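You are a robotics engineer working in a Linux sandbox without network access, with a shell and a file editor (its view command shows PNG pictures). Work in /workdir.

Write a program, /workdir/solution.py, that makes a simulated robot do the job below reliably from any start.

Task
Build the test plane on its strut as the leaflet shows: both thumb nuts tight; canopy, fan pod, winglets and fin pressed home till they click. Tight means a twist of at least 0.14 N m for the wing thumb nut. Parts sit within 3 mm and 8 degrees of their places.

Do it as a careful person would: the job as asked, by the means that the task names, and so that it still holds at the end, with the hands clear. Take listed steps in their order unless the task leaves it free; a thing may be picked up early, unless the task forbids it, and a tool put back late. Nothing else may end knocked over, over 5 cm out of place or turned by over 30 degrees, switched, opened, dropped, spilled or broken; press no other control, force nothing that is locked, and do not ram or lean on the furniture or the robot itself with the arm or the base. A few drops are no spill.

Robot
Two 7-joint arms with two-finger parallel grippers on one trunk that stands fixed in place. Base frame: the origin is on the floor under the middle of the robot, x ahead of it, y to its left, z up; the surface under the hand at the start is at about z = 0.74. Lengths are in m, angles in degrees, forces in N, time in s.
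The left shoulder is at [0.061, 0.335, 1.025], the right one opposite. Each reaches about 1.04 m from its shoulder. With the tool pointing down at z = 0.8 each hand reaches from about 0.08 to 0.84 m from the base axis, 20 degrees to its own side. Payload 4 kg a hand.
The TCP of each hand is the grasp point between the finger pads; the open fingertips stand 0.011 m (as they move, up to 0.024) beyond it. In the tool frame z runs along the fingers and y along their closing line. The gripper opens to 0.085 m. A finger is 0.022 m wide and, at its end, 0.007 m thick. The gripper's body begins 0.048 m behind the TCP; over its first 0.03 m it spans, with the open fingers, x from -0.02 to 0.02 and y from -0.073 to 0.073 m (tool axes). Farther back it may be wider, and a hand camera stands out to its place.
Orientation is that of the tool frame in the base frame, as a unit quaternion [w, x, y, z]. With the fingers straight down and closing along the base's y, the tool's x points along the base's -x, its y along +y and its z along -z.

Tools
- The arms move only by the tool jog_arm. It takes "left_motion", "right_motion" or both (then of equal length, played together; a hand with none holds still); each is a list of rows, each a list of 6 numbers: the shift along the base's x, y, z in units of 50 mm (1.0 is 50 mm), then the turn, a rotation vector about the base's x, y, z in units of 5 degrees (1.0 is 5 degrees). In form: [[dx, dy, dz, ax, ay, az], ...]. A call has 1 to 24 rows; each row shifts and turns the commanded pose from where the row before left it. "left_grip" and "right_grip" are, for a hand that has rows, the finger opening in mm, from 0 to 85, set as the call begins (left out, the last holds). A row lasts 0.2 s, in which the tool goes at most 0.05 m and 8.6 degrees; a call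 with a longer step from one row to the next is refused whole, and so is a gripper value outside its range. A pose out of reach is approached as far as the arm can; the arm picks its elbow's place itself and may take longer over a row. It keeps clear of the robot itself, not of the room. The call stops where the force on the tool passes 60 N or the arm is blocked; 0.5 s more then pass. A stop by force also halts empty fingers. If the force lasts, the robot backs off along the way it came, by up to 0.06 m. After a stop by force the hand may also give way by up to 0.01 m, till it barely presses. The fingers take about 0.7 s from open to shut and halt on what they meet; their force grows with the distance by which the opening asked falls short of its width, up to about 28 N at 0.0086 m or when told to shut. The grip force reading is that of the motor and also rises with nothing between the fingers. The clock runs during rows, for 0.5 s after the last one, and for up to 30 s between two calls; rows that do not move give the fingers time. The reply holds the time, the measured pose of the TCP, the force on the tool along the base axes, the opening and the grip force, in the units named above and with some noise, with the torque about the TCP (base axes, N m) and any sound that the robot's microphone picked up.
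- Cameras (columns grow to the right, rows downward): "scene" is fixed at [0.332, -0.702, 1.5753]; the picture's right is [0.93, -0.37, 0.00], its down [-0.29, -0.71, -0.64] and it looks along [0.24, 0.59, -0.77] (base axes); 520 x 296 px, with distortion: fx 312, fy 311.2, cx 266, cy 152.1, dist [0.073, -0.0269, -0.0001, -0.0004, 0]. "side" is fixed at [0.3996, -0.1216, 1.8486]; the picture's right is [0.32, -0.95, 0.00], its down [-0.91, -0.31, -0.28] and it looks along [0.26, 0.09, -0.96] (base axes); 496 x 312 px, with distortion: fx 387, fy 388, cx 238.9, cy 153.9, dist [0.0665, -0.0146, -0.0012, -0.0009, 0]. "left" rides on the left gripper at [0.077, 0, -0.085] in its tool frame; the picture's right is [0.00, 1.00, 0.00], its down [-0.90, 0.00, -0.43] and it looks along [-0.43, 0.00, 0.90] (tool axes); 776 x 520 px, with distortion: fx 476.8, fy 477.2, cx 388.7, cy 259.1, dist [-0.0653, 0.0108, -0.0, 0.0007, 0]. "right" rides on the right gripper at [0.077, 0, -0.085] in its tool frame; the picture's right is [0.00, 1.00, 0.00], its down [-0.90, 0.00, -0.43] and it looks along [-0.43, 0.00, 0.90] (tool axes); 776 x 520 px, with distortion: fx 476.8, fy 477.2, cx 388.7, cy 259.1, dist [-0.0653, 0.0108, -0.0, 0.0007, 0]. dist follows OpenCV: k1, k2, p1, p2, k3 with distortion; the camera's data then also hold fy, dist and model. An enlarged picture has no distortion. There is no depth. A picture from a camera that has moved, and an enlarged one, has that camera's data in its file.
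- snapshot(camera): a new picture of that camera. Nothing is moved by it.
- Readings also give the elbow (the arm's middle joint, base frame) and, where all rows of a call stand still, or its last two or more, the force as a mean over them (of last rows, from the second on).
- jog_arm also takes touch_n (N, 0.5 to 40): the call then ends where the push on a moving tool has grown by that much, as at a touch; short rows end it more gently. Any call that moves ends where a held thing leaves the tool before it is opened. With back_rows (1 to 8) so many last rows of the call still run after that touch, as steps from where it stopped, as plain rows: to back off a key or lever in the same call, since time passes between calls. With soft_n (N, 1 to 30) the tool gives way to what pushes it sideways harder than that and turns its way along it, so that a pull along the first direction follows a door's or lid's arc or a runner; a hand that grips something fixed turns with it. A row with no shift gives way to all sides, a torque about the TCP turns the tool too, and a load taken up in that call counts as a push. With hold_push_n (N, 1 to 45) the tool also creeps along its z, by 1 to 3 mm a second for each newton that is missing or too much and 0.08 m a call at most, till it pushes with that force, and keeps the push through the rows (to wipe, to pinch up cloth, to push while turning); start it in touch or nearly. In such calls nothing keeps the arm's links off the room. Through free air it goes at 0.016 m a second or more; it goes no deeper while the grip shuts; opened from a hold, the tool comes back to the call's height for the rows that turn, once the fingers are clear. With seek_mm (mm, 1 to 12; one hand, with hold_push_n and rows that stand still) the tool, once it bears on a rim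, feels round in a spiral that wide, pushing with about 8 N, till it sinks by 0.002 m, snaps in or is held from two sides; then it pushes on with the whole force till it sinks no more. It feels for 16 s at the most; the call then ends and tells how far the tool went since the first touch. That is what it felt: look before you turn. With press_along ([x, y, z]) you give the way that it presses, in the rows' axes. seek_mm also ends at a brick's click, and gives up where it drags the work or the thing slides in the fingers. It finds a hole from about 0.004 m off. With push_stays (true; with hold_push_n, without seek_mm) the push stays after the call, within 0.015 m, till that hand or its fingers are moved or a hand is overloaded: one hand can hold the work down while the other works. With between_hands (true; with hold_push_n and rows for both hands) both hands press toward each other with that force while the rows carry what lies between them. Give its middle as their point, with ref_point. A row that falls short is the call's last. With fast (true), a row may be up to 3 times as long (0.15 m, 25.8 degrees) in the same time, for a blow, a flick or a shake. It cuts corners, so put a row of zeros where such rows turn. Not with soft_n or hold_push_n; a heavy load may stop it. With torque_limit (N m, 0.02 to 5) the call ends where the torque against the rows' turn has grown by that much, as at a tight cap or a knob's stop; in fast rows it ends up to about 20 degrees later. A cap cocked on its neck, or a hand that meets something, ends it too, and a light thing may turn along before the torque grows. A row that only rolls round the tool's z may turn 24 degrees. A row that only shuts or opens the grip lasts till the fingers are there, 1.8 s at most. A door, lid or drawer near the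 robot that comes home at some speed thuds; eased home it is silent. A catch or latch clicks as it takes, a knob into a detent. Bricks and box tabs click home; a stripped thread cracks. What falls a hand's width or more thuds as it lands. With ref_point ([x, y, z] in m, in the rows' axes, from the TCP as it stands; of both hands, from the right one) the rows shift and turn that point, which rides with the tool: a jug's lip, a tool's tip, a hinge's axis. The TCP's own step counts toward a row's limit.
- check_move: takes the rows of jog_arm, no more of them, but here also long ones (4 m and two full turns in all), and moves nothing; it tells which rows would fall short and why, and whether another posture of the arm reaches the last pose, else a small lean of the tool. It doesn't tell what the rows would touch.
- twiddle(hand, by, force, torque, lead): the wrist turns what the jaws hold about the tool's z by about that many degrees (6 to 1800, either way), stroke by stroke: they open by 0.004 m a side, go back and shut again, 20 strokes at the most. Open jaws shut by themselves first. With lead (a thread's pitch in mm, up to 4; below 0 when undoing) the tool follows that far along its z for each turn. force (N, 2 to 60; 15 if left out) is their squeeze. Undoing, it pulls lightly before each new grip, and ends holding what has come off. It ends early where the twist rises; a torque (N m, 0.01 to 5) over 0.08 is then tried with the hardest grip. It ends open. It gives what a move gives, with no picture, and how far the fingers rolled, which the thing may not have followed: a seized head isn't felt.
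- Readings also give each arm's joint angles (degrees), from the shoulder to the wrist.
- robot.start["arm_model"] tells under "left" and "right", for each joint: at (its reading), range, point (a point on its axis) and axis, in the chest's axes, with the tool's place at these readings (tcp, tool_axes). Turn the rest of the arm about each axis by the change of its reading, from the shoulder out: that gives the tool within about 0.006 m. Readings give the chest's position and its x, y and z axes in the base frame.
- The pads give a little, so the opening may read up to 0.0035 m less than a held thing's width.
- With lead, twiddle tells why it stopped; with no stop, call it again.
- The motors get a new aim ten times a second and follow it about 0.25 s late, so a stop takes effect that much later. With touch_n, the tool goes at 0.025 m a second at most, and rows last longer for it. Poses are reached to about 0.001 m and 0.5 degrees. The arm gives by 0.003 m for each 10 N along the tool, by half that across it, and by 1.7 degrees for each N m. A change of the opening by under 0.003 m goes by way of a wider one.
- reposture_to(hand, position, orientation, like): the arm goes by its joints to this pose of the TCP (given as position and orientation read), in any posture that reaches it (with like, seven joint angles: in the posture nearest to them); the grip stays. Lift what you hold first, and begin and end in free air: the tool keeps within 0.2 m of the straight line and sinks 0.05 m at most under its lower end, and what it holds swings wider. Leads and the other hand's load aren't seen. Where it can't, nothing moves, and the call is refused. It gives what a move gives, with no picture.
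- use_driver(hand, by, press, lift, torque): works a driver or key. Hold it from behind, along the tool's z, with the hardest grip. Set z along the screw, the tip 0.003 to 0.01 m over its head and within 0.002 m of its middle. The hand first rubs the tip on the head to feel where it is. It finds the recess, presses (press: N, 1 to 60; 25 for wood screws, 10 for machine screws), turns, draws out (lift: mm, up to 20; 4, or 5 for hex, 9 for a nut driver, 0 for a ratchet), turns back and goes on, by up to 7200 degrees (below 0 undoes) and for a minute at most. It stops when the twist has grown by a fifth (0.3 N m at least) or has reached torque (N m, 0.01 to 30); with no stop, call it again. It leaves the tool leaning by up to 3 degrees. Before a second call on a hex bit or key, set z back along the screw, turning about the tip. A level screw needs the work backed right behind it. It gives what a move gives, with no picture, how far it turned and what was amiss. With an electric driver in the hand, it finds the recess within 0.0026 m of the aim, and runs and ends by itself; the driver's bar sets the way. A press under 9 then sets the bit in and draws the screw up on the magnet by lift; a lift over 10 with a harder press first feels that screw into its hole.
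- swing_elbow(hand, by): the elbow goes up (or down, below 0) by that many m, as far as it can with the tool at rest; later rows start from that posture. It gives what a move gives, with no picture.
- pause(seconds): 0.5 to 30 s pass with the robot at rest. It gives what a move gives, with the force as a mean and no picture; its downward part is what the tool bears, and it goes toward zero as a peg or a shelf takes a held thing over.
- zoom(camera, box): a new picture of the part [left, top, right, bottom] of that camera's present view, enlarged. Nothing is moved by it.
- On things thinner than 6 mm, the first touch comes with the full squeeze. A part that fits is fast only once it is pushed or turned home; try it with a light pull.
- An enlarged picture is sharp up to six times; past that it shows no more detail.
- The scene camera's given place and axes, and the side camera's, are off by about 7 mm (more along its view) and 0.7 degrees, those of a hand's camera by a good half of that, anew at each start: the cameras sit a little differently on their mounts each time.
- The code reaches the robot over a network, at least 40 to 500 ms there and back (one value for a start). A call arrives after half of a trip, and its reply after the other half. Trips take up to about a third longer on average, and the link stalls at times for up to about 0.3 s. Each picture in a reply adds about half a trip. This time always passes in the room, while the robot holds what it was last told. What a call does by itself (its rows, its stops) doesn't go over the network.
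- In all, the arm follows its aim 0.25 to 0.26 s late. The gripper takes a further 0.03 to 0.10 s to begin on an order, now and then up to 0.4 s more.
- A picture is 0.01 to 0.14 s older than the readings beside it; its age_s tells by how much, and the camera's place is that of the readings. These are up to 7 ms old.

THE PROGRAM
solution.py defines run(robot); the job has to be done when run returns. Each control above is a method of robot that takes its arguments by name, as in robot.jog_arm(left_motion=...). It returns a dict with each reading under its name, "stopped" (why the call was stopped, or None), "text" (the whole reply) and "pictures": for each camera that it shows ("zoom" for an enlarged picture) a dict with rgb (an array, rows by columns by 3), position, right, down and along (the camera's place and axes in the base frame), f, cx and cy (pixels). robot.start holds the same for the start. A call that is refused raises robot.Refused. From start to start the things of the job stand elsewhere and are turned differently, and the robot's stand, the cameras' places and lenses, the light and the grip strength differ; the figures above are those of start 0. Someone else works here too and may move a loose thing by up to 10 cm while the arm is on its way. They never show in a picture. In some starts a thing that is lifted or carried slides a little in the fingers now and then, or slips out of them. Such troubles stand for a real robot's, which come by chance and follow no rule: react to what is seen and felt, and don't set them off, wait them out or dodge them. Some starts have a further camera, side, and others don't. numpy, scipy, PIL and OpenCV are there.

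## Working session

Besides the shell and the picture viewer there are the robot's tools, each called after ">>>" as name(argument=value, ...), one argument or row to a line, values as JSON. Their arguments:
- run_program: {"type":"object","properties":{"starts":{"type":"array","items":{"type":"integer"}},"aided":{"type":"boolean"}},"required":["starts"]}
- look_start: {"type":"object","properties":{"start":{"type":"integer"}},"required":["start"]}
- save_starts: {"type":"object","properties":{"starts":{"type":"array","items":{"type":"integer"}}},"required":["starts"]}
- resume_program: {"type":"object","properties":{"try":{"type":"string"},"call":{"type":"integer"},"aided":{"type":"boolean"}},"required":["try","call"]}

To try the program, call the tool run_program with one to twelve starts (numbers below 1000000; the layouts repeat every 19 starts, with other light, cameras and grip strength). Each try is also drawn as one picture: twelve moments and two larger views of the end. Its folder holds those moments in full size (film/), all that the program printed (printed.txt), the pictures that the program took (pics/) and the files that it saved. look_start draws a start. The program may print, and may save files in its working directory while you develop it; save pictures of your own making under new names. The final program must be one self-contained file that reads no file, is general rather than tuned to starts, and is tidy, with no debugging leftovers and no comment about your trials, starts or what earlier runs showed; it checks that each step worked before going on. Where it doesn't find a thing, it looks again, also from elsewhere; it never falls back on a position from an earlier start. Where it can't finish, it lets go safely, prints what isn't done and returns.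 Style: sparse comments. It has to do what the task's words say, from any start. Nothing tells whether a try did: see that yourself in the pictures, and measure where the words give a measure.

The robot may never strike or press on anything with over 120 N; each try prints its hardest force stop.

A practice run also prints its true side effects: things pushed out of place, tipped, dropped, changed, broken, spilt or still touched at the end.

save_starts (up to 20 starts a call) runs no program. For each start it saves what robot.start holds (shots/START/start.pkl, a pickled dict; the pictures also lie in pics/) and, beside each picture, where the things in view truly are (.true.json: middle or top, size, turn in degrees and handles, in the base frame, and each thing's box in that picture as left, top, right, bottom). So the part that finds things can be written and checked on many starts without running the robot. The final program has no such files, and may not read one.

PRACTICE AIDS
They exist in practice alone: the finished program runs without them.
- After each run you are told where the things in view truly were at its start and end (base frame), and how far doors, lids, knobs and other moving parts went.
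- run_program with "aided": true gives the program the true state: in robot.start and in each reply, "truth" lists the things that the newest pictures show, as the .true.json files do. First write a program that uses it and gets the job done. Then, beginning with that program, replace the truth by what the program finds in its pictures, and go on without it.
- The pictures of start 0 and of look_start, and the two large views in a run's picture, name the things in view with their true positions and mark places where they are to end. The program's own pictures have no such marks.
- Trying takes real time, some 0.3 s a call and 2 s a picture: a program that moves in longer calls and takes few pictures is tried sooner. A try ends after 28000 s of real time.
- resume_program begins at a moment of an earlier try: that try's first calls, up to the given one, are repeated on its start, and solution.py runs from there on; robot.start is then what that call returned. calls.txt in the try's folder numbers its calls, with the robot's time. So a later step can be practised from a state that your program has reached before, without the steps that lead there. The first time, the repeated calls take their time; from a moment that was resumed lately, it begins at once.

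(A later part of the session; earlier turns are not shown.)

```bash
cd /workdir; cat src/f_plan.py
```

```text
# ---------------------------------------------------------------- planning

# The closing direction (degrees from the part's x) and its roll, the width, the middle of the grip, and a cost.
Pinch = collections.namedtuple("Pinch", "direction width middle cost roll", defaults=(0, 0))
ALL_ROUND = range(0, 180, 15)
PINCHES = {
    "nose weight": [Pinch(90, 22, (0, 0, 13)), Pinch(0, 14, (0, 0, 13), 0.1)],
    "battery": [Pinch(90, 23, (0, 0, 17)), Pinch(0, 44, (0, 0, 17), 0.2)],
    "receiver": [Pinch(90, 24, (0, 0, 17)), Pinch(0, 14, (0, 0, 17), 0.1)],
    "servo": [Pinch(90, 11.8, (2, 0, 14)), Pinch(0, 32, (0, 0, 18), 1)] + [Pinch(a, 11.8, (5.5, 0, 32), 1.2) for a in (0, 90)],
    "canopy": [Pinch(90, 38, (x, 0, 11), abs(x) / 30) for x in (0, -25, 25)],
    "tailplane": [Pinch(0, 40.4, (0, y, 9), abs(y) / 24) for y in (0, 14, -14, 24, -24)],
    "wing": [Pinch(90, 18, (-2, 0, 20)), Pinch(0, 40.5, (-2.2, 0, 20), 0.4)],
    "thumb nut": [Pinch(a, 19.7, (0, 0, 12)) for a in ALL_ROUND],
    "winglet": [Pinch(90, 4, (-5, 0, 24)), Pinch(0, 22, (-10.4, 0, 27), 0.7, 23), Pinch(0, 25, (-7, 0, 19), 0.8, 23)],
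    "fan pod": [Pinch(90, 30, (-2, 0, 31)), Pinch(0, 41.1, (0.5, 0, 31), 0.3)],
    "aerial": [Pinch(a, 9.8, (0, 0, 21)) for a in ALL_ROUND],
    "fin": [Pinch(90, 4, (-6, 0, 38)), Pinch(0, 29, (-8.7, 0, 45), 0.7, 14.5)],
}
# By how many degrees the closing line may be rolled and turned off a pinch when a part is only shifted.
ASKEW = {"nose weight": (10, 45), "battery": (20, 45), "receiver": (10, 45), "servo": (10, 45), "canopy": (30, 15),
         "tailplane": (0, 15), "wing": (10, 15), "thumb nut": (20, 0), "fan pod": (0, 45)}
# What may point up as a fallen part is set down on its way to standing upright, and once it has come to rest.
SIDES = [(up, up) for up in (EX, -EX, EY, -EY)]
HALFWAY = {"nose weight": SIDES, "battery": SIDES, "receiver": SIDES, "servo": SIDES[2:], "fan pod": SIDES[2:],
           "thumb nut": [(turn(EZ, a) @ EX,) * 2 for a in range(0, 360, 30)],
           "canopy": [(turn(EY, a) @ EZ, EZ) for a in (65, -65)],
           **dict.fromkeys(PLATES, [(EY, EY), (turn(EX, -12) @ EZ, EY)])}
PAD = np.array([(s * x, 0, z) for s in (1, -1) for x, z in ((7, 9), (9.8, 7.8), (11, 5), (11, -28))]) * MM


class Place:
    """Where a part goes on its base (mm). It enters by `depth`, the pads keep `low` over the part's foot, and it
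    is let go `short` of its place. A part that clicks can be pressed at the point `press`."""

    def __init__(self, kind, base, at, depth, low, short=0, spins=(0,), press=None):
        self.kind, self.base, self.T = kind, base, pose(np.array(at) * MM)
        self.depth, self.low, self.short = depth * MM, low * MM, short * MM
        self.spins, self.press, self.clicks = spins, press, press is not None


def leaflet():
    """The places in the order of the leaflet's steps."""
    either, round_ = (0, 180), range(0, 360, 30)
    tailplane = Place("tailplane", None, (TAIL_X, 0, 0), 8, 0.5)
    wing = Place("wing", None, (STUD_X, 0, 0), 22, 10)
    return [Place("nose weight", None, (127.35, 0, -7), 12.3, 12, 2.5, either),
            Place("battery", None, (93.05, 0, -13.7), 19, 17, 4, either),
            Place("receiver", None, (58.8, 0, -13.7), 19, 17, 4, either),
            *[Place("servo", None, (x, 0, -15), 15, 17.5) for x in (-56.35, -92.4)],
            Place("canopy", None, (93.05, 0, 0), 16, 3, press=(0, 0, 23)),
            tailplane, wing,
            *[Place("thumb nut", None, (STUD_X, y, 9.2), 13, 3.5, 4.9, round_) for y in (STUD_Y, -STUD_Y)],
            *[Place("winglet", wing, (-4.1, y, 4.4), 6.3, 7.5, press=(-12.5, 0, 38.1)) for y in (-141.2, 141.2)],
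            Place("fan pod", wing, (-2.1, 0, 12.2), 10.4, 18, press=(-2, 0, 46)),
            Place("aerial", None, (-117.5, 0, -9.6), 9.6, 12, 0, round_),
            Place("fin", tailplane, (0, 0, -7.9), 12.4, 22, press=(-12, 0, 68.5))]


class Grasp:
    """A pose of the tool in a part's frame. A grasp that is not `square` to the part only serves to shift it."""

    def __init__(self, T, width, cost, square=True):
        self.T, self.width, self.cost, self.square = T, width, cost, square

    def fitted(self, shape):
        """The grasp centred on what lies between the pads, if they would hold that."""
        points = apply(inv(self.T), shape.skin) / MM - [0, 0, tip_beyond(self.width)]
        held, beside = (points[within(points, [-9 - m, -42, -35], [9 + m, 42, m - 1.5])] for m in (0, 3))
        if not len(held) or np.ptp(held[:, 1]) < 0.6 * self.width:
            return None
        if self.square:
            return self
        held, beside = (p[np.abs(p[:, 1]) < self.width / 2 + 12] for p in (held, beside))
        low, high = held[:, 1].min(initial=0), held[:, 1].max(initial=0)
        if not low < -2 < 2 < high or high - low < 0.6 * self.width or np.ptp(beside[:, 1]) > high - low + 2.5:
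            return None
        if abs(held[held[:, 1] > high - 0.7, 2].mean() - held[held[:, 1] < low + 0.7, 2].mean()) > 0.7 * (high - low):
            return None
        shift = 0, (low + high) / 2, tip_beyond(self.width) - tip_beyond(high - low)
        return Grasp(self.T @ pose(np.array(shift) * MM), high - low, self.cost, False)


def grasps(part, ups, low=None, askew=((0, 0, 0),)):
    """The part's pinches at all leans. The pads keep off a table under each of `ups`, and over the level `low`."""
    floors = [(up, (part.shape.corners @ up).min() + 0.7 * MM) for up in ups] + [(EZ, low)] * (low is not None)
    leans = np.array([[turn(EY, lean) @ turn(EZ, flip) @ UPRIGHT for flip in (0, 180)] for lean in range(-180, 180, 5)])
    found = []
    for (direction, width, middle, cost, own_roll), (roll, skew, slide) in itertools.product(PINCHES[part.kind], askew):
        square = not (roll or skew or slide)
        R = turn(EZ, direction - 90 + skew) @ turn(EX, own_roll + roll) @ leans[::2 - square].reshape(-1, 3, 3)
        R = R[np.all([-R[:, :, 2] @ up > np.cos(np.radians(STEEPEST)) for up, _ in floors], 0)]
        if part.kind in ROUND and square:
            R = R[np.all([np.abs(R[:, :, 1] @ up) < 0.1 for up in ups if abs(up[2]) < 0.9] + [np.ones(len(R))], 0)]
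        pads = np.vstack([PAD + EY * side * (width / 2 + 11) * MM for side in (1, -1)])
        at = (middle + slide * R[:, :, 0]) * MM
        for up, level in floors * 2:
            way = up - R[:, :, 1] * (R[:, :, 1] @ up)[:, None]
            at += way * (np.maximum(level - at @ up - (up @ R @ pads.T).min(1), 0) / (way @ up))[:, None]
        at += R[:, :, 2] * (9 - tip_beyond(width)) * MM
        cost += abs(roll) / 25 + abs(skew) / 60 + abs(slide) / 15 + 0.5 * (not square)
        body = gripper(round(width + 8)).corners.T
        clear = np.all([at @ up + (up @ R @ body).min(1) > level - 0.7 * MM for up, level in floors[:len(ups)]], 0)
        found += [Grasp(pose(p, r), width, cost, square) for p, r in zip(at[clear], R[clear])]
    return found


def stands(kind, lying):
    """What may point up as a part is next set down, and after that."""
    best = EY if kind in PLATES else EZ
    ways = [(EZ, EZ)] * (kind in ASKEW) + HALFWAY.get(kind, [])
    return [(up, landed) for up, landed in ways if up is EZ or angle(up, best) < angle(lying, best) - 30]


def steps(poses):
    """Poses along straight lines, closely spaced where the tool is low."""
    found = []
    for A, B in zip(poses, poses[1:]):
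        n = int(norm(B[:3, 3] - A[:3, 3]) / (9 * MM if A[2, 3] < poses[0][2, 3] + 0.022 else 18 * MM)) + 1
        found += [shifted(A, (B - A)[:3, 3] * i / n) for i in range(1, n + 1)]
    return found


class Way:
    """Poses of the tool from a part outwards, with the opening of the fingers."""

    def __init__(self, poses, opening, cost):
        self.poses, self.opening, self.cost = poses, opening, cost


class Space:
    """The room that the things leave for a hand and its load."""
    ROOMY = 5 * MM

    def __init__(self, things, floor):
        self.points = np.vstack([apply(T, shape.skin) for shape, T in things])
        self.floor = floor

    def gap(self, poses, shape, least, on_floor=None):
        """The least gap of the shape at poses that differ by shifts; the search ends once it is under `least`."""
        gap, R = self.ROOMY, poses[0][:3, :3]
        sample = shape.sample @ R.T
        if on_floor is not None and any(self.floor.gap_under(sample + T[:3, 3]) < on_floor for T in poses):
            return -1
        points, shifts = self.points @ R, np.array([T[:3, 3] for T in poses]) @ R
        points = points[within(points, shape.corners.min(0) + shifts.min(0) - gap, shape.corners.max(0) + shifts.max(0) + gap)]
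        for solid in shape.solids:
            low, high = solid.corners.min(0), solid.corners.max(0)
            swept = points[within(points, low + shifts.min(0) - gap, high + shifts.max(0) + gap)]
            for shift in shifts if len(swept) else ():
                near = swept[within(swept, low + shift - gap, high + shift + gap)] - shift
                gap = np.min((near @ solid.planes[:, :3].T + solid.planes[:, 3]).max(1), initial=gap)
                if gap < least:
                    return gap
        return gap

    def cramp(self, gap):
        return (1 - gap / self.ROOMY) ** 2

    def open_way(self, hand, T, width, extras=(14, 8)):
        """How open fingers get to and from a pose."""
        back, best = -T[:3, 2], None
        routes = [[0.07 * back]]
        if back[2] < 0.99:
            aside = unit(back * [1, 1, 0])
            routes += [[0.07 * EZ], [0.07 * aside + 4 * MM * EZ], [0.02 * back, 0.06 * aside + 0.03 * back],
                       [0.01 * back, 0.15 * aside + 0.01 * back]]
        if self.gap([T], gripper(round(width)), 0.2 * MM, 0.2 * MM) < 0.2 * MM:
            return None
        for (i, opening), (j, route) in itertools.product(enumerate(round(width + e) for e in extras), enumerate(routes)):
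            cost = 0.3 * i + 0.1 * j
            if best is None or cost < best.cost:
                poses = [T, shifted(T, route[0] * 0.025 / norm(route[0]))] + [shifted(T, shift) for shift in route]
                poses = [T] + [hand.within_reach(P) for P in poses[1 + (len(route) > 1):]]
                gap = self.gap([T, *steps(poses + [hand.overhead(poses[-1])])], gripper(opening), 1 * MM, 0)
                if gap >= 1 * MM and (best is None or cost + self.cramp(gap) < best.cost):
                    best = Way(poses, opening, cost + self.cramp(gap))
        return best

    def laden_way(self, hand, T, grasp, shape, depth=0.0):
        """How a held part gets clear: straight up, or a little up and then aside."""
        rise = max(depth, 3 * MM) + 4 * MM
        routes = [[(rise + 0.012) * EZ]]
        if not depth:
            sides = sorted((turn(EZ, a) @ EX for a in range(0, 360, 30)), key=lambda side: side @ T[:3, 2])
            routes += [[z * EZ, z * EZ + far * side] for far in (0.04, 0.08) for z in (0.02, 8 * MM) for side in sides]
            routes += [[4 * MM * EZ, 4 * MM * EZ + 0.15 * side] for side in sides[:3]]
        for i, route in enumerate(routes):
            poses = [T] + [shifted(T, shift) for shift in route]
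            if min(map(hand.spare, poses)) < 4 * MM:
                continue
            path = steps(poses + [hand.overhead(poses[-1])])
            clear = [P @ inv(grasp.T) for P in path if P[2, 3] > poses[1][2, 3] - (1e-6 if i else 0.012)]
            gap = self.gap(clear, shape, 1.5 * MM, 0 if i else None)
            if gap >= 1.5 * MM:
                gap = min(gap + 2 * MM, self.gap(path, gripper(round(grasp.width)), 1 * MM, 0))
                if gap >= 1 * MM:
                    return Way(poses, grasp.width, 0.4 * (i > 0) + 0.5 * self.cramp(gap))
        return None

    def visit(self, hand, grasp, shape, T, depth=0.0, extras=(14, 8)):
        """The ways with open and with laden fingers for a part that stands at T."""
        empty = self.open_way(hand, T @ grasp.T, grasp.width, extras)
        laden = empty and self.laden_way(hand, T @ grasp.T, grasp, shape, depth)
        return laden and (empty, laden)


class Move:
    """One hand takes a part to `goal`, a place or a spot on the mat. Without a grasp, it drags the part there."""

    def __init__(self, hand, grasp, pick, goal, put, cost, offset=None):
        self.hand, self.grasp, self.pick, self.goal, self.put, self.offset = hand, grasp, pick, goal, put, offset
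        self.cost, self.landing = cost + sum(way.cost for way in pick + put), goal


class Planner:
    def __init__(self, scene, hands):
        self.scene, self.hands = scene, hands

    def space(self, part, without=(), extra=()):
        return Space(self.scene.things([part, *without]) + list(extra), self.scene.floor)

    def endings(self, part, place, up):
        """The grasps with which the arms can bring the part to its place, with the turn it then has there."""
        seat = shifted(self.scene.seat(place), place.short * EZ)
        choice, found = [g for g in grasps(part, [up], place.low) if g.cost < 1], []
        for hand, spin in itertools.product(self.hands, place.spins) if choice else ():
            offset = pose(R=turn(EZ, spin))
            costs = hand.strain(seat @ offset @ np.array([g.T for g in choice]))
            found += [(cost + g.cost, hand, g, offset, seat @ offset) for cost, g in zip(costs, choice) if cost < np.inf]
        return sorted(found, key=lambda ending: ending[0])

    def rated(self, options, T):
        """(cost, hand, grasp, ...) tuples, in order of cost once the strain of taking the part at T is added."""
        found = []
        for hand in self.hands:
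            own = [option for option in options if option[1] is hand]
            costs = hand.strain(T @ np.array([option[2].T for option in own])) if own else ()
            found += [(option[0] + cost, *option[1:]) for option, cost in zip(own, costs) if cost < np.inf]
        return sorted(found, key=lambda option: option[0])

    def direct(self, part, T, place, space, endings, limit=np.inf):
        """The best single carry from T to the place, if there is one under the limit."""
        best, picks = None, {}
        for cost, hand, grasp, offset, goal in self.rated(endings, T):
            if cost >= limit:
                break
            if (hand, grasp) not in picks:
                picks[hand, grasp] = grasp.fitted(part.shape) and space.visit(hand, grasp, part.shape, T, part.depth)
            pick = picks[hand, grasp]
            put = pick and space.visit(hand, grasp, part.shape, goal, place.depth - place.short + 3 * MM, (8,))
            if put:
                move = Move(hand, grasp, pick, goal, put, cost, offset)
                if move.cost < limit:
                    best, limit = move, move.cost - 0.1
        return best

    def picks(self, part, space, up, most=6):
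        """The best ways of lifting the part that let it be set down again with `up` upwards."""
        roll, skew = ASKEW.get(part.kind, (0, 0))
        ups, found = [part.T[2, :3]] + [up] * int(angle(part.T[2, :3], up) > 30), []
        ways = sorted(itertools.product(range(-roll, roll + 1, 10), range(-skew, skew + 1, 15), (0, 6, -6)), key=any)
        for askew in ways[:1], ways[1:] * (len(ups) == 1):
            options = [(g.cost + angle(g.T[:3, 2], -up) / 100, hand, g)
                       for g in grasps(part, ups, None, askew) for hand in self.hands]
            for cost, hand, grasp in self.rated(options, part.T):
                if len(found) >= most and cost > min(pick[0] for pick in found):
                    break
                grasp = grasp.fitted(part.shape)
                pick = grasp and space.visit(hand, grasp, part.shape, part.T)
                if pick:
                    found.append((cost + pick[0].cost + pick[1].cost, hand, grasp, pick))
            if min((pick[0] for pick in found), default=9) < 1:
                break
        return sorted(found, key=lambda pick: pick[0])[:most]

    def spots(self, part, hand, towards):
        """Roomy spots on the mat in easy reach of the hand, those nearest to a point first."""
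        floor = self.scene.floor
        room = floor.room(self.scene.things([part]) + self.scene.planned())[::5, ::5].ravel()
        points = floor.points[::5, ::5].reshape(-1, 3)
        need = 0.035 + min(part.shape.radius, 0.05)
        cost = norm(points - towards) + 4 * np.maximum(need + 0.03 - room, 0)
        cost[(room < need - 0.015) | (np.abs(norm(points[:, :2] - hand.shoulder[:2]) - 0.54) > 0.2)] = np.inf
        for _ in range(8):
            if cost.min() < np.inf:
                point = points[cost.argmin()]
                cost[norm(points - point) < 0.05] = np.inf
                yield point

    def placings(self, part, space, hand, grasp, carried, landed, spots, onward=()):
        """Poses at the spots to set the part down in, with their ways; those first that ease the onward grasps."""
        options = []
        for i, point in enumerate(spots):
            goals = np.array([part.shape.resting(carried, yaw, point) for yaw in range(0, 360, 30)])
            for goal, strain in zip(goals, hand.strain(goals @ grasp.T)):
                if strain < np.inf:
                    options.append((strain + (self.rated(onward, part.shape.landed(goal, landed)) + [(9,)])[0][0] + i / 30, goal))
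        for _, goal in sorted(options, key=lambda option: option[0])[:8]:
            put = space.visit(hand, grasp, part.shape, goal, extras=(14,))
            if put:
                yield goal, put

    def relay(self, part, place, without=()):
        """A carry to a spot on the mat from which the part gets to its place, or at least nearer to that."""
        space, later = self.space(part, without), self.space(part, without, self.scene.planned(place))
        shape, lying, fallback = part.shape, part.T[2, :3], None
        spots = {hand: list(self.spots(part, hand, np.r_[0.5, self.scene.seat(place)[1, 3] / 2, TABLE_Z])) for hand in self.hands}
        rest = max(part.stances, key=lambda up: up @ lying)
        for up, landed in stands(part.kind, lying) + [(lying, rest)] * int(angle(lying, EZ) > 30):
            picks = [] if fallback and up is lying else self.picks(part, space, up)
            endings = picks and self.endings(part, place, landed)
            turns = [(3 + g.cost, hand, g, *stand) for stand in stands(part.kind, landed) if picks and landed is not EZ
                     for g in grasps(part, [landed, stand[0]]) for hand in self.hands]
            for onward, (cost, hand, grasp, pick) in itertools.product(filter(None, (endings[:60], turns)), picks):
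                for goal, put in self.placings(part, space, hand, grasp, up if grasp.square else lying, landed, spots[hand], onward):
                    move = Move(hand, grasp, pick, goal, put, cost - pick[0].cost - pick[1].cost)
                    move.landing = shape.landed(goal, landed)
                    if onward is turns:
                        costs = (c for c, h, g, *stand in self.rated(turns, move.landing)[:6] if later.visit(h, g, shape, move.landing)
                                 and any(self.placings(part, later, h, g, *stand, spots[h])))
                    else:
                        costs = (m.cost for m in [self.direct(part, move.landing, place, later, endings)] if m)
                    for more in costs:
                        move.cost += more
                        return move
                    if angle(lying, landed) > 30 or norm(goal[:3, 3] - part.T[:3, 3]) > 0.1:
                        fallback = fallback or move
        if fallback:
            fallback.cost += 9
        return fallback

    def pulls(self, part, space):
        """The best shifts of the part over the mat, out to where there is more room, after their costs."""
        floor, found = self.scene.floor, []
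        room = floor.room(self.scene.things([part]))
        for far, yaw in itertools.product((0.04, 0.07, 0.1), range(0, 360, 20)):
            pull = turn(EZ, yaw) @ EX * far
            path = [shifted(part.T, pull * u + 2 * MM * EZ) for u in np.linspace(0.15, 1, 10)]
            if space.gap(path, part.shape, 0, 0) >= 0:
                easy = min(abs(norm((part.centre + pull - hand.shoulder)[:2]) - 0.54) for hand in self.hands)
                gain = 40 * min(room[floor.cell(part.centre + pull)], 0.06) - 10 * part.on_edge * pull @ part.T[:3, 2]
                found.append((8 * (far + easy) - gain, pull))
        return sorted(found, key=lambda rated: rated[0])[:24]

    def touches(self, part, pull):
        """Where fingertips can start to shift the part, behind it or on top: a cost, the point and its way."""
        skin = apply(part.T, part.shape.skin)
        top = skin[skin[:, 2] > skin[:, 2].max() - 1.5 * MM]
        for far, side in (0, EX), (0.5, EX), (0.5, -EX), (0.5, EY), (0.5, -EY):
            yield 1.2 + far, top.mean(0) + far * (top[(top @ side).argmax()] - top.mean(0)) + 3 * MM * EZ, pull
        way, side = unit(pull), unit(cross(EZ, pull))
        along, across = (skin - part.centre) @ way, (skin - part.centre) @ side
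        for share in (0, 0.45, -0.45) * (not part.on_edge):
            aside = share * across.max()
            point = part.centre + aside * side + (along[np.abs(across - aside) < 8 * MM].min() - 0.022) * way
            yield abs(share), np.r_[point[:2], TABLE_Z + 1.5 * MM], pull + 0.012 * way

    def drag(self, part):
        """A shift of the part with the shut fingers."""
        space, whole, fingers, turns = self.space(part), self.space(None), gripper(0), []
        for lean, yaw, spin in itertools.product(range(0, 61, 15), range(0, 360, 20), range(0, 360, 60)):
            R = turn(EZ, yaw) @ turn(EY, lean) @ turn(EZ, spin) @ UPRIGHT
            corners = fingers.corners @ R.T
            tip = corners[corners[:, 2] < corners[:, 2].min() + 0.5 * MM].mean(0)
            if (lean or not spin) and norm(tip) < 0.03:
                turns.append(pose(-tip, R))
        options, ways = [], {}
        for (cost, pull), hand in itertools.product(self.pulls(part, space), self.hands):
            for more, point, stroke in self.touches(part, pull):
                starts, ends = (pose(at) @ np.array(turns) for at in (point, point + stroke))
                costs = cost + more + np.maximum(hand.strain(starts), hand.strain(ends))
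                options += [(*option, hand, pull) for option in zip(costs, starts, ends) if option[0] < np.inf]
        best = None
        for cost, start, end, hand, pull in sorted(options, key=lambda option: option[0]):
            if best and cost > best.cost - 0.2:
                break
            key = hand, start.tobytes()
            way = ways[key] = ways[key] if key in ways else whole.open_way(hand, start, 0, (0,))
            out = way and space.gap(steps([start, end]), fingers, 1 * MM, 0) >= 1 * MM and space.open_way(hand, end, 0, (0,))
            if out and (not best or cost + way.cost + out.cost < best.cost):
                best = Move(hand, None, (way,), shifted(part.T, pull), (out,), cost)
        return best

    def next_move(self, part, place, without=()):
        endings = self.endings(part, place, part.T[2, :3])
        move = self.direct(part, part.T, place, self.space(part, without), endings)
        if (move is None or move.cost > 2) and not part.depth:
            relay = self.relay(part, place, without)
            if relay and (move is None or relay.cost + 0.7 < move.cost):
                return relay
        return move

    def place_for(self, part):
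        return next(p for p in self.scene.places if p.kind == part.kind and p not in self.scene.filled)

    def loose(self, point, radius):
        """The parts that lie within a radius of a point, the nearest first."""
        gaps = [(norm(apply(p.T, p.shape.sample)[:, :2] - point[:2]).min(), p) for p in self.scene.parts
                if p.T is not None and not p.mounted and not p.depth]
        return [p for gap, p in sorted(gaps, key=lambda pair: pair[0]) if gap < radius]

    def clearing(self, part, place):
        """A part to be shifted first, with its move: one that the mounted part would shut in."""
        seat = self.scene.seat(place)
        outline = apply(seat, part.shape.sample)
        for other in self.loose(seat[:3, 3], part.shape.radius + 0.09) if part.kind in PROPPED else ():
            if other is not part and norm(outline[:, :2] - other.centre[:2]).min() < 0.09:
                upright = angle(other.T[:3, 2], EZ) < 30
                then = upright and self.picks(other, self.space(other, [part], [(part.shape, seat)]), EZ, 1)
                if then and then[0][0] < max([0.8] + [now[0] + 0.4 for now in self.picks(other, self.space(other), EZ, 1)]):
                    continue
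                move = self.relay(other, self.place_for(other)) or (not then and self.drag(other))
                if move:
                    return other, move
        return None

    def choose(self, place):
        """The part to be moved next for this place, with its move."""
        parts = [p for p in self.scene.parts if p.kind == place.kind and p.T is not None and not p.mounted]
        moves = [(part, move) for part in parts for move in [self.next_move(part, place)] if move]
        if moves:
            part, move = min(moves, key=lambda pair: pair[1].cost)
            return (move.offset is not None and self.clearing(part, place)) or (part, move)
        for part in parts:
            for other in self.loose(part.centre, part.shape.radius + 0.08):
                if other is not part and self.next_move(part, place, [other]):
                    move = self.relay(other, self.place_for(other))
                    if move:
                        return other, move
        return next(((part, move) for part in parts if not part.depth for move in [self.drag(part)] if move), None)
```

```bash
cd /workdir; cat src/d_hand.py; cat src/b_shapes.py
```

```text
# ------------------------------------------------------------------ motion

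class Trouble(Exception):
    """A step did not work; it may be tried again."""


STILL = [0.0] * 6
TRAVEL_Z, STEEPEST = 0.97, 72


def rows_between(A, B, speed=48 * MM):
    shift, spin = B[:3, 3] - A[:3, 3], rotvec(B[:3, :3] @ A[:3, :3].T)
    if norm(shift) < 1e-5 and norm(spin) < 0.01:
        return []
    n = int(np.ceil(max(norm(shift) / speed, norm(spin) / 8.4)))
    return [[float(v) for v in np.r_[shift / n / 0.05, spin / n / 5]]] * n


def nearest_on(path, point):
    spots = [a + (b - a) * np.clip((point - a) @ (b - a) / (norm(b - a) ** 2 + 1e-12), 0, 1) for a, b in zip(path, path[1:])]
    return min(spots, key=lambda spot: norm(spot - point))


def flipped(wrist):
    """The other set of wrist angles that gives the same turn."""
    return (wrist * [1, -1, 1] + [0, 180, 0]) % 360 - 180


class Ear:
    """Counts the catches that have clicked and not popped open again."""

    def __init__(self):
        self.clicks = 0

    def listen(self, reply):
        for line in reply["text"].splitlines():
            if line.startswith("heard: "):
                self.clicks += line.count("snap") - line.count("pop")
        return reply


class Hand:
    """One arm with its gripper and camera. `aim` follows the commanded pose of the tool."""
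    UPPER, FORE, WRIST = 0.4210, 0.3145, 0.3095

    def __init__(self, robot, side, start, ear):
        self.robot, self.side, self.ear = robot, side, ear
        model = start["arm_model"][side]
        joints = apply(pose(start["chest position"], np.array(start["chest axes"]).T), model["point"])
        self.mirror = -np.sign(model["axis"][0][2])
        self.shoulder = np.r_[joints[0, :2], joints[1, 2]]
        self.home = pose(self.shoulder + [0.24, 0, 0.03], UPRIGHT)
        self.mount, self.offset = np.eye(4), np.zeros(3)
        self.lens = View(start["pictures"][side], self.mount)
        self.failed, self.holding = [], False
        self.take(robot.start)
        self.aim, self.aim_known = self.at, False

    def arm(self, T):
        """From the shoulder to the wrist, for one pose or many."""
        return T[..., :3, 3] - self.WRIST * T[..., :3, 2] - self.shoulder

    def spare(self, T):
        """By how much the arm could stretch further."""
        return self.UPPER + self.FORE - norm(self.arm(T))

    def posture(self, T):
        """The joint angles with the elbow up, and whether the wrist is then bent the usual way."""
        x, y, z = np.moveaxis(self.arm(T), -1, 0)
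        a, b = self.UPPER, self.FORE
        c = np.clip(np.sqrt(x * x + y * y + z * z), 0.25, a + b - 1e-6)
        pan = np.arctan2(y, x)
        lean = np.arccos(np.clip(z / c, -1, 1)) - np.arccos((a * a + c * c - b * b) / (2 * a * c))
        bend = np.pi - np.arccos((a * a + b * b - c * c) / (2 * a * b))
        forearm = Rotation.from_euler("zy", np.c_[np.ravel(-pan), np.ravel(-lean - bend)]).as_matrix()
        M = forearm.reshape(T.shape[:-2] + (3, 3)) @ T[..., :3, :3]
        wrist = np.degrees(np.stack([np.arctan2(M[..., 1, 2], M[..., 0, 2]), np.arccos(np.clip(M[..., 2, 2], -1, 1)),
                                     np.arctan2(-M[..., 2, 1], M[..., 2, 0])], -1))
        usual = np.all(np.abs(wrist - [0, 62.5, 0]) < [110, 50.5, 145], -1) & (c > 0.3) & (self.spare(T) > 0)
        keep = usual | (np.abs(wrist).max(-1) <= np.abs(flipped(wrist)).max(-1))
        wrist = np.where(keep[..., None], wrist, flipped(wrist))
        joints = np.concatenate([np.degrees(np.stack([-pan, lean, 0 * pan, bend], -1)), wrist], -1)
        return joints * np.resize([self.mirror, 1], 7), usual

    def within_reach(self, T, spare=6 * MM):
        """The pose, drawn towards the shoulder as far as the arm's length demands."""
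        arm, T = self.arm(T), T.copy()
        room = np.sqrt(np.maximum((self.UPPER + self.FORE - spare) ** 2 - arm[..., 2] ** 2, 0))
        T[..., :2, 3] += arm[..., :2] * np.minimum(room / norm(arm[..., :2]) - 1, 0)[..., None]
        return T

    def overhead(self, T):
        T = T.copy()
        T[..., 2, 3] = np.maximum(T[..., 2, 3], TRAVEL_Z)
        return self.within_reach(T, 20 * MM)

    def strain(self, T):
        """What it costs the arm to work at a pose: more where it has failed before, infinite where it cannot."""
        spare, arm, tilt = self.spare(T), self.arm(T), np.degrees(np.arccos(np.clip(-T[..., 2, 2], -1, 1)))
        inwards = -np.sign(self.shoulder[1]) * np.degrees(np.arctan2(arm[..., 1], arm[..., 0]))
        joints, usual = self.posture(np.array([T, self.overhead(T)]))
        able = (spare > 7 * MM) & (tilt < STEEPEST) & (inwards > -70) & (inwards < 58)
        able &= np.all(np.abs(joints[..., 3:]) < [138, 150, 113, 150], (0, -1))
        cost = tilt / 50 + 15 * np.maximum(0.025 - spare, 0) + np.maximum(inwards - 35, 0) / 100 + 1.5 * ~usual.all(0)
        for F in self.failed:
            cost += (norm((T - F)[..., :3, 3]) < 0.09) & (np.einsum("...ij,ij", T[..., :3, :3], F[:3, :3]) > 2.94)
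        return np.where(able, cost, np.inf)

    def take(self, reply):
        self.reply = reply
        w, x, y, z = reply[self.side + "_orientation"]
        self.at = pose(reply[self.side + "_position"] - self.offset, Rotation.from_quat([x, y, z, w]).as_matrix())
        self.opening = reply[self.side + "_grip_width"] / MM
        self.joints = np.array(reply[self.side + "_joint angles"])
        self.force = np.array(reply[self.side + "_ft_force"])
        return reply

    def call(self, control, **arguments):
        try:
            return self.take(self.ear.listen(getattr(self.robot, control)(**arguments)))
        except self.robot.Refused as error:
            self.aim, self.aim_known = self.at, False
            raise Trouble(f"the {self.side} arm refuses: {error}") from error

    def jog(self, rows, grip=None, **options):
        for i in range(0, len(rows), 24):
            options[self.side + "_motion"] = rows[i:i + 24]
            if grip is not None:
                options[self.side + "_grip"], self.holding = float(np.clip(grip, 0, 85)), grip == 0
            if self.call("jog_arm", **options)["stopped"]:
                break

    def follow(self, legs, grip=None, rest=1, **options):
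        """Goes through (pose, step length) pairs on straight lines; tells whether it got to the last."""
        poses = [self.aim] + [T for T, _ in legs]
        rows = [row for A, (B, speed) in zip(poses, legs) for row in rows_between(A, B, speed)]
        self.jog(rows + [STILL] * max(rest, not rows), grip, **options)
        distance, turning = apart(self.at, poses[-1])
        if "on the row's line" in self.reply["text"]:
            self.aim = pose(nearest_on([T[:3, 3] for T in poses], self.at[:3, 3]), self.at[:3, :3])
        elif self.reply["stopped"] or "out of reach" in self.reply["text"]:
            self.aim, self.aim_known = self.at, False
        else:
            self.aim = poses[-1].copy()
            if norm(self.force) < 3:
                self.aim[:3, :3] = turn(rotvec(self.at[:3, :3] @ self.aim[:3, :3].T), 0.3) @ self.aim[:3, :3]
        return not self.reply["stopped"] and distance < 7 * MM and turning < 2.5

    def line(self, T, speed=25 * MM, **options):
        return self.follow([(T, speed)], **options)

    def home_in(self, T, tolerance):
        """Every move ends a little off its aim, so small ones follow until one ends close enough."""
        for _ in range(4):
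            if apart(self.at, T)[0] > tolerance:
                self.line(shifted(self.aim, 0.6 * (T - self.at)[:3, 3]), 2 * MM, rest=0)

    def grip(self, opening):
        self.jog([STILL], opening)

    def push(self, direction, force, **options):
        self.jog([STILL] * 6, hold_push_n=force, press_along=direction.tolist(), **options)
        self.aim, self.aim_known = self.at, False

    def roll(self, degrees, grip, **options):
        """Sets the fingers, then turns the tool about its own axis; tells whether it got all the way."""
        n = int(abs(degrees) / 23) + 1
        self.jog([STILL] * 2 + [STILL[:3] + (self.aim[:3, 2] * degrees / n / 5).tolist()] * n, grip, **options)
        self.aim = self.at if self.reply["stopped"] else self.aim @ pose(R=turn(EZ, degrees))
        return not self.reply["stopped"]

    def twist(self, torque):
        """Gives what is between the fingers up to a quarter turn; tells whether it met the torque."""
        reply = self.call("twiddle", hand=self.side, by=90, lead=THREAD_PITCH / MM, torque=torque)
        self.aim, self.aim_known = self.at, False
        return "torque asked" in reply["text"]

    def reposture(self, T):
        x, y, z, w = Rotation.from_matrix(T[:3, :3]).as_quat()
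        goal = dict(hand=self.side, position=(T[:3, 3] + self.offset).tolist(), orientation=[w, x, y, z])
        joints = self.posture(T)[0]
        try:
            self.call("reposture_to", like=joints.tolist(), **goal)
        except Trouble:
            self.call("reposture_to", like=[*joints[:4].tolist(), *flipped(joints[4:]).tolist()], **goal)
        self.aim_known = not self.reply["stopped"]
        self.aim = T if self.aim_known else self.at

    def crossing(self, A, B):
        """Poses from A to B, turning the way round that keeps the last joint within its range. The tool's lean
        turns along, so that a load stays level, if the wrist allows."""
        first, last = (rotvec(swing(-EZ, T[:3, 2])) for T in (A, B))
        start, end = (heading(turn(lean, -1) @ T[:3, 0]) for lean, T in ((first, A), (last, B)))
        before, after = self.posture(np.array([A, B]))[0]
        expected = heading(self.arm(B)) - heading(self.arm(A)) - self.mirror * (after - before)[6]
        yaw = end - start + 360 * np.round((expected - end + start) / 360)
        for along in (yaw, 0):
            change = turn(EZ, -along) @ last - first
            n = int(np.ceil(max(1, norm(B[:3, 3] - A[:3, 3]) / 0.044, np.hypot(yaw, norm(change)) / 8)))
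            route = [self.within_reach(pose(A[:3, 3] + u * (B - A)[:3, 3], turn(turn(EZ, u * along) @ (first + u * change), 1)
                                            @ turn(EZ, start + u * yaw) @ UPRIGHT)) for u in np.arange(1, n + 1) / n]
            if self.posture(np.array(route))[1].all():
                break
        return route

    def travel(self, way_in, way_out=(), grip=None):
        """Leaves by one list of poses, crosses at the travelling height and comes in by another."""
        start, end = self.overhead(([self.aim] + list(way_out))[-1]), self.overhead(way_in[0])
        straight = self.posture(np.array([start, end]))[1].all() and self.joints[5] > 0
        legs = [(T, 15 * MM) for T in way_out] + [(start, 35 * MM)]
        arrived = self.follow(legs + [(T, 48 * MM) for T in self.crossing(start, end) if straight], grip, rest=0)
        if self.reply["stopped"] or self.at[2, 3] < TRAVEL_Z - 0.05:
            self.failed.append(way_in[-1])
            raise Trouble(f"the {self.side} hand was stopped on its way")
        if not (straight and arrived and self.aim_known and abs(self.joints[2]) < 18):
            self.reposture(end)
        if apart(end, way_in[-1])[0] > 0.1 * MM and not self.follow([(T, 30 * MM) for T in way_in]):
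            self.failed.append(way_in[-1])
            raise Trouble(f"the {self.side} hand does not get there")

    def picture(self, target=None, radius=0.0):
        """A view of the hand's camera, enlarged around the target if there is one."""
        if target is None:
            reply, name = self.robot.snapshot(camera=self.side), self.side
        else:
            lens = self.lens
            lens.stated = self.at @ CAMERA_IN_TOOL
            share = radius * lens.f[0] / norm(target - lens.T[:3, 3]) / (lens.size[1] / 2)
            half = lens.size / 2 * np.clip(share, 0.25, 1)
            centre = np.clip(lens.project(target), half, lens.size - half)
            reply, name = self.robot.zoom(camera=self.side, box=[int(v) for v in np.r_[centre - half, centre + half]]), "zoom"
        view = View(self.ear.listen(reply)["pictures"][name], self.mount)
        view.stated = shifted(view.stated, -self.offset)
        view.blockers = [(gripper(round(self.opening), False), self.at)]
        return view

    def viewpoint(self, target, distance, yaw, lean=0):
        """A pose from which the camera looks at the target, leaning outwards as far as needed."""
        outwards = unit(cross(target - self.shoulder, EZ))
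        for more in range(0, 61, 5):
            R = turn(outwards, more) @ turn(EZ, yaw) @ UPRIGHT @ turn(EY, lean)
            T = pose(target - R @ apply(CAMERA_IN_TOOL, EZ * distance), R)
            if self.spare(T) > 0.03 and self.strain(T) < np.inf and self.posture(np.array([T, self.overhead(T)]))[1].all():
                return T
        return None


# ------------------------------------------------- the kit, in mm, x forward

def blade(outline, half, colour, edges=True):
    return Solid([(x, s * half, z) for x, z in outline for s in (1, -1)], colour, edges)


def tube(x0, x1, z, r, colour, edges=True):
    return Solid([(x, a, z + b) for a, b, _ in ring(0, 0, 0, r, 24) for x in (x0, x1)], colour, edges)


def brick(half_x, half_y, height, corner, colour):
    return Shape([Solid(np.vstack([oblong(0, 0, z, half_x, half_y, corner) for z in (0, height)]), colour)])


def fuselage_shape():
    def rib(x, half, top, depth):
        return [(x, s * half * w, top - depth * d) for s in (1, -1) for w, d in ((0.8, 0), (1, 0.3), (1, 0.7), (0.6, 1))]

    body = (rib(-128, 9.5, 0, 15) + rib(-90, 17, 0, 26) + rib(-35, 24, 0, 36) + rib(138, 24, 0, 36)
            + rib(154, 20.5, -2, 31) + rib(166, 12, -6, 22))
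    solids = [Solid(body, "white", False), Solid(rib(166, 12, -6, 22) + rib(177, 2, -15, 4), "orange", False),
              tube(-161, -128, -7, 5, "dark", False), box((-200.6, -160.9), 21.9, (-13.5, 0), "dark"),
              box((46.2, 139.9), 15.9, (0, 5.3), "wood"), box(60.2, 34.5, (-80, -74), "white", False),
              box(20, 7, (-74, -30), "white", False)]
    for s in (1, -1):
        solids += [box(24, sorted((s * 20.9, s * 48.1)), (-6, 0.01), "white"),
                   rod(STUD_X, s * STUD_Y, [(0, 2), (21, 2)], "white", False, 8),
                   rod(TAIL_X, s * 16, [(0, 2), (4, 2), (8, 0.8)], "white", False, 8)]
    holes = [(-56.35, 0, 0, 12, 6.1), (-92.4, 0, 0, 12, 6.1), (-117.5, 0, 0, 3, 3), (58.8, 0, 5.3, 7.35, 12.3),
             (93.05, 0, 5.3, 22.5, 11.8), (127.35, 0, 5.3, 7.3, 11.3), (TAIL_X, 0, 0, 10, 2.2)]
    return Shape(solids, [(oblong(*h), EZ) for h in holes], 2)


def wing_shape():
    def rib(y, front, back, thick):
        foil = (0, .3), (.03, 0), (1, 0), (1, .08), (.7, .6), (.45, .93), (.3, 1), (.15, .88), (.05, .62)
        return [(front + (back - front) * u, y, thick * v) for u, v in foil]

    root, band, tip = (25.1, -33.2, 7.9), (19.4, -28.6, 7.5), (17.3, -26.9, 7.3)
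    solids = [Solid(rib(50, *root) + rib(-50, *root) + rib(112, *band) + rib(-112, *band), "white"),
              Solid(np.r_[oblong(-2.2, 0, 22.6, 20, 9, 3), oblong(-2.2, 0, 2, 21, 9.5, 3)], "white")]
    marks = [(oblong(-2.1, 0, 22.6, 10, 2.8), EZ)]
    for s in (1, -1):
        solids += [Solid(rib(s * 112, *band) + rib(s * 135.2, *tip), "orange"),
                   box((-25.9, 16), sorted((s * 135.2, s * 147.2)), (0, 10.7), "orange")]
        marks += [(oblong(-4.1, s * 141.2, 10.7, 8.9, 2.6), EZ), (ring(0, s * STUD_Y, 9.2, 8.7), EZ),
                  (ring(0, s * STUD_Y, 9.2, 3, 12), EZ)]
    return Shape(solids, marks, 2)


def tailplane_shape():
    outline = (20.2, 22.1), (6.1, 62.3), (-18.1, 62.3), (-20.2, 22.1)
    plate = Solid([(x, s * y, z) for x, y in outline for s in (1, -1) for z in (0, 4.5)], "orange")
    return Shape([plate], [(oblong(0, 0, 4.5, 9.3, 2.2), EZ)] + [(ring(0, y, 4.5, 2.3, 12), EZ) for y in (16, -16)])


def canopy_shape():
    front = (0, 50.4, 18.8), (8, 50.4, 18.8), (15.5, 47.4, 18.4), (20.4, 40.6, 16.3), (23, 30, 7)
    rear = (0, 50.4, 18.8), (16, 49.5, 18.8), (20.4, 44.7, 16.3), (23, 37, 7)
    levels = [oblong(s * x / 2, 0, z, x / 2, y, 5.4) for s, end in ((1, front), (-1, rear)) for z, x, y in end]
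    return Shape([Solid(np.vstack(levels), "navy")], [(oblong(0, 0, 0, 47.9, 16.4), -EZ)])


def servo_shape():
    ears = [box(x, 5.9, (15, 17.1), "dark") for x in ((-16, -11.4), (11.4, 16))]
    labels = [box(8, y, (4, 11), "yellow", False) for y in ((-5.9, -5.8), (5.8, 5.9))]
    return Shape(ears + labels + [box(11.4, 5.9, (0, 22.4), "dark"), rod(5.5, 0, [(22.4, 5.7), (28, 5.7)], "dark"),
                         rod(5.5, 0, [(28, 5.7), (29.5, 5.7)], "white")], gap=1)


def rack_shape():
    return Shape([box(24, (-152, 72), (0, 17), "dark")], [(oblong(0, 50.3, 17, 10, 3.5), EZ)], 2)


STUD_X, STUD_Y, TAIL_X = 3.8, 38.0, -180.75
DECK_HEIGHT, THREAD_PITCH = 80 * MM, 0.8 * MM
FUSELAGE, RACK = fuselage_shape(), rack_shape()
SHAPES = {
    "nose weight": brick(7, 11, 22, 0.3, "yellow"),
    "battery": brick(22, 11.5, 29.5, 1.5, "yellow"),
    "receiver": brick(7, 12, 29.6, 1.2, "green"),
    "servo": servo_shape(),
    "canopy": canopy_shape(),
    "tailplane": tailplane_shape(),
    "wing": wing_shape(),
    "thumb nut": Shape([rod(0, 0, [(3.5, 9.85), (11.6, 9.85)], "red", n=24), rod(0, 0, [(0, 6.2), (3.5, 6.2)], "red")],
                       [(ring(0, 0, 11.6, 2.9, 12), EZ)]),
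    "winglet": Shape([blade([(-16, 6.3), (16, 6.3), (-7.8, 38.1), (-21.1, 38.1)], 2, "red"),
                      box(8, 2, (0, 6.3), "red")], gap=1),
    "fan pod": Shape([tube(-20, 14, 31, 15, "dark"), tube(14, 21.1, 31, 15.4, "orange"),
                      box(13.7, 4.5, (10.4, 17), "dark"), box(9, 2.4, (0, 10.4), "dark")]),
    "aerial": Shape([rod(0, 0, [(9.6, 4.9), (24.5, 4.9), (29.3, 3.3)], "dark"),
                     rod(0, 0, [(29.3, 3.3), (54, 2.9), (56, 1.8)], "dark"),
                     rod(0, 0, [(0, 2.4), (9.6, 2.4)], "yellow")], gap=1),
    "fin": Shape([blade([(-20, 12.4), (20, 12.4), (-6, 68.5), (-24, 68.5)], 2, "navy"),
                  box(9, 2, (0, 12.4), "navy")], gap=1),
}
# Only these marks tell the top of a brick from its bottom.
LABELS = {"battery": Shape([box(1, 1, 1, edges=False)], [(ring(x, 0, 29.5, 1.55, 12), EZ) for x in (17.2, -17.2)]),
          "receiver": Shape([box(1, 1, 1, edges=False)], [(oblong(0, 0, 29.6, 2.5, 1.3), EZ)], 0.5)}


# ---------------------------------------------------------------- the hand

CAMERA_IN_TOOL = pose([0.0768, 0, -0.0843], turn(EY, -25.42) @ turn(EZ, 90))


def tip_beyond(opening):
    """How far the fingertips stand beyond the TCP (mm) at this opening (mm)."""
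    return np.sqrt(57.15 ** 2 - (opening / 2 - 6) ** 2) - 32.4


@functools.cache
def gripper(opening, whole=True):
    """The fingers in the tool frame, with or without the wrist and camera behind them."""
    w, tip = opening / 2, tip_beyond(opening)
    elbow = 68 + w * 0.12, -62 - w * 0.55

    def link(half, *outline):
        return [Solid([(x, s * y, z) for y, z in outline for x in (half, -half)], edges=False) for s in (1, -1)]

    pad = [(x * a, u, tip - h) for a, h in ((7, 0), (9.8, 1.2), (11, 4), (11, 37.5)) for x in (1, -1) for u in (0, 6.7)]
    solids = [Solid([(x, s * (w + u), z) for x, u, z in pad], edges=False) for s in (1, -1)]
    solids += link(13, (w + 6, tip - 6), (w + 12, tip - 6), (w + 14, tip - 12), (w + 14, tip - 40), (w + 6, tip - 40))
    solids += link(18, (w, tip - 38), (w + 14, tip - 38), (w + 32, tip - 45), (w + 33, tip - 56), elbow,
                   (elbow[0] - 6, elbow[1] - 10), (30, -100), (5, -85), (w - 1, tip - 50))
    if whole:
        camera = [(x, y, z) for x, z in ((63, -95), (89, -81), (100, -104), (73, -116), (38, -126), (38, -114))
                  for y in (21, -21)]
        solids += [box(19.5, 32, (-100, -49), edges=False), rod(0, 0, [(-98, 39), (-310, 44)], edges=False, n=12),
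                   Solid(camera, edges=False), box((-57, 82), 47, (-168, -140), edges=False),
                   box((-56, -35), 20, (-120, -78), edges=False)]
    return Shape(solids)
```

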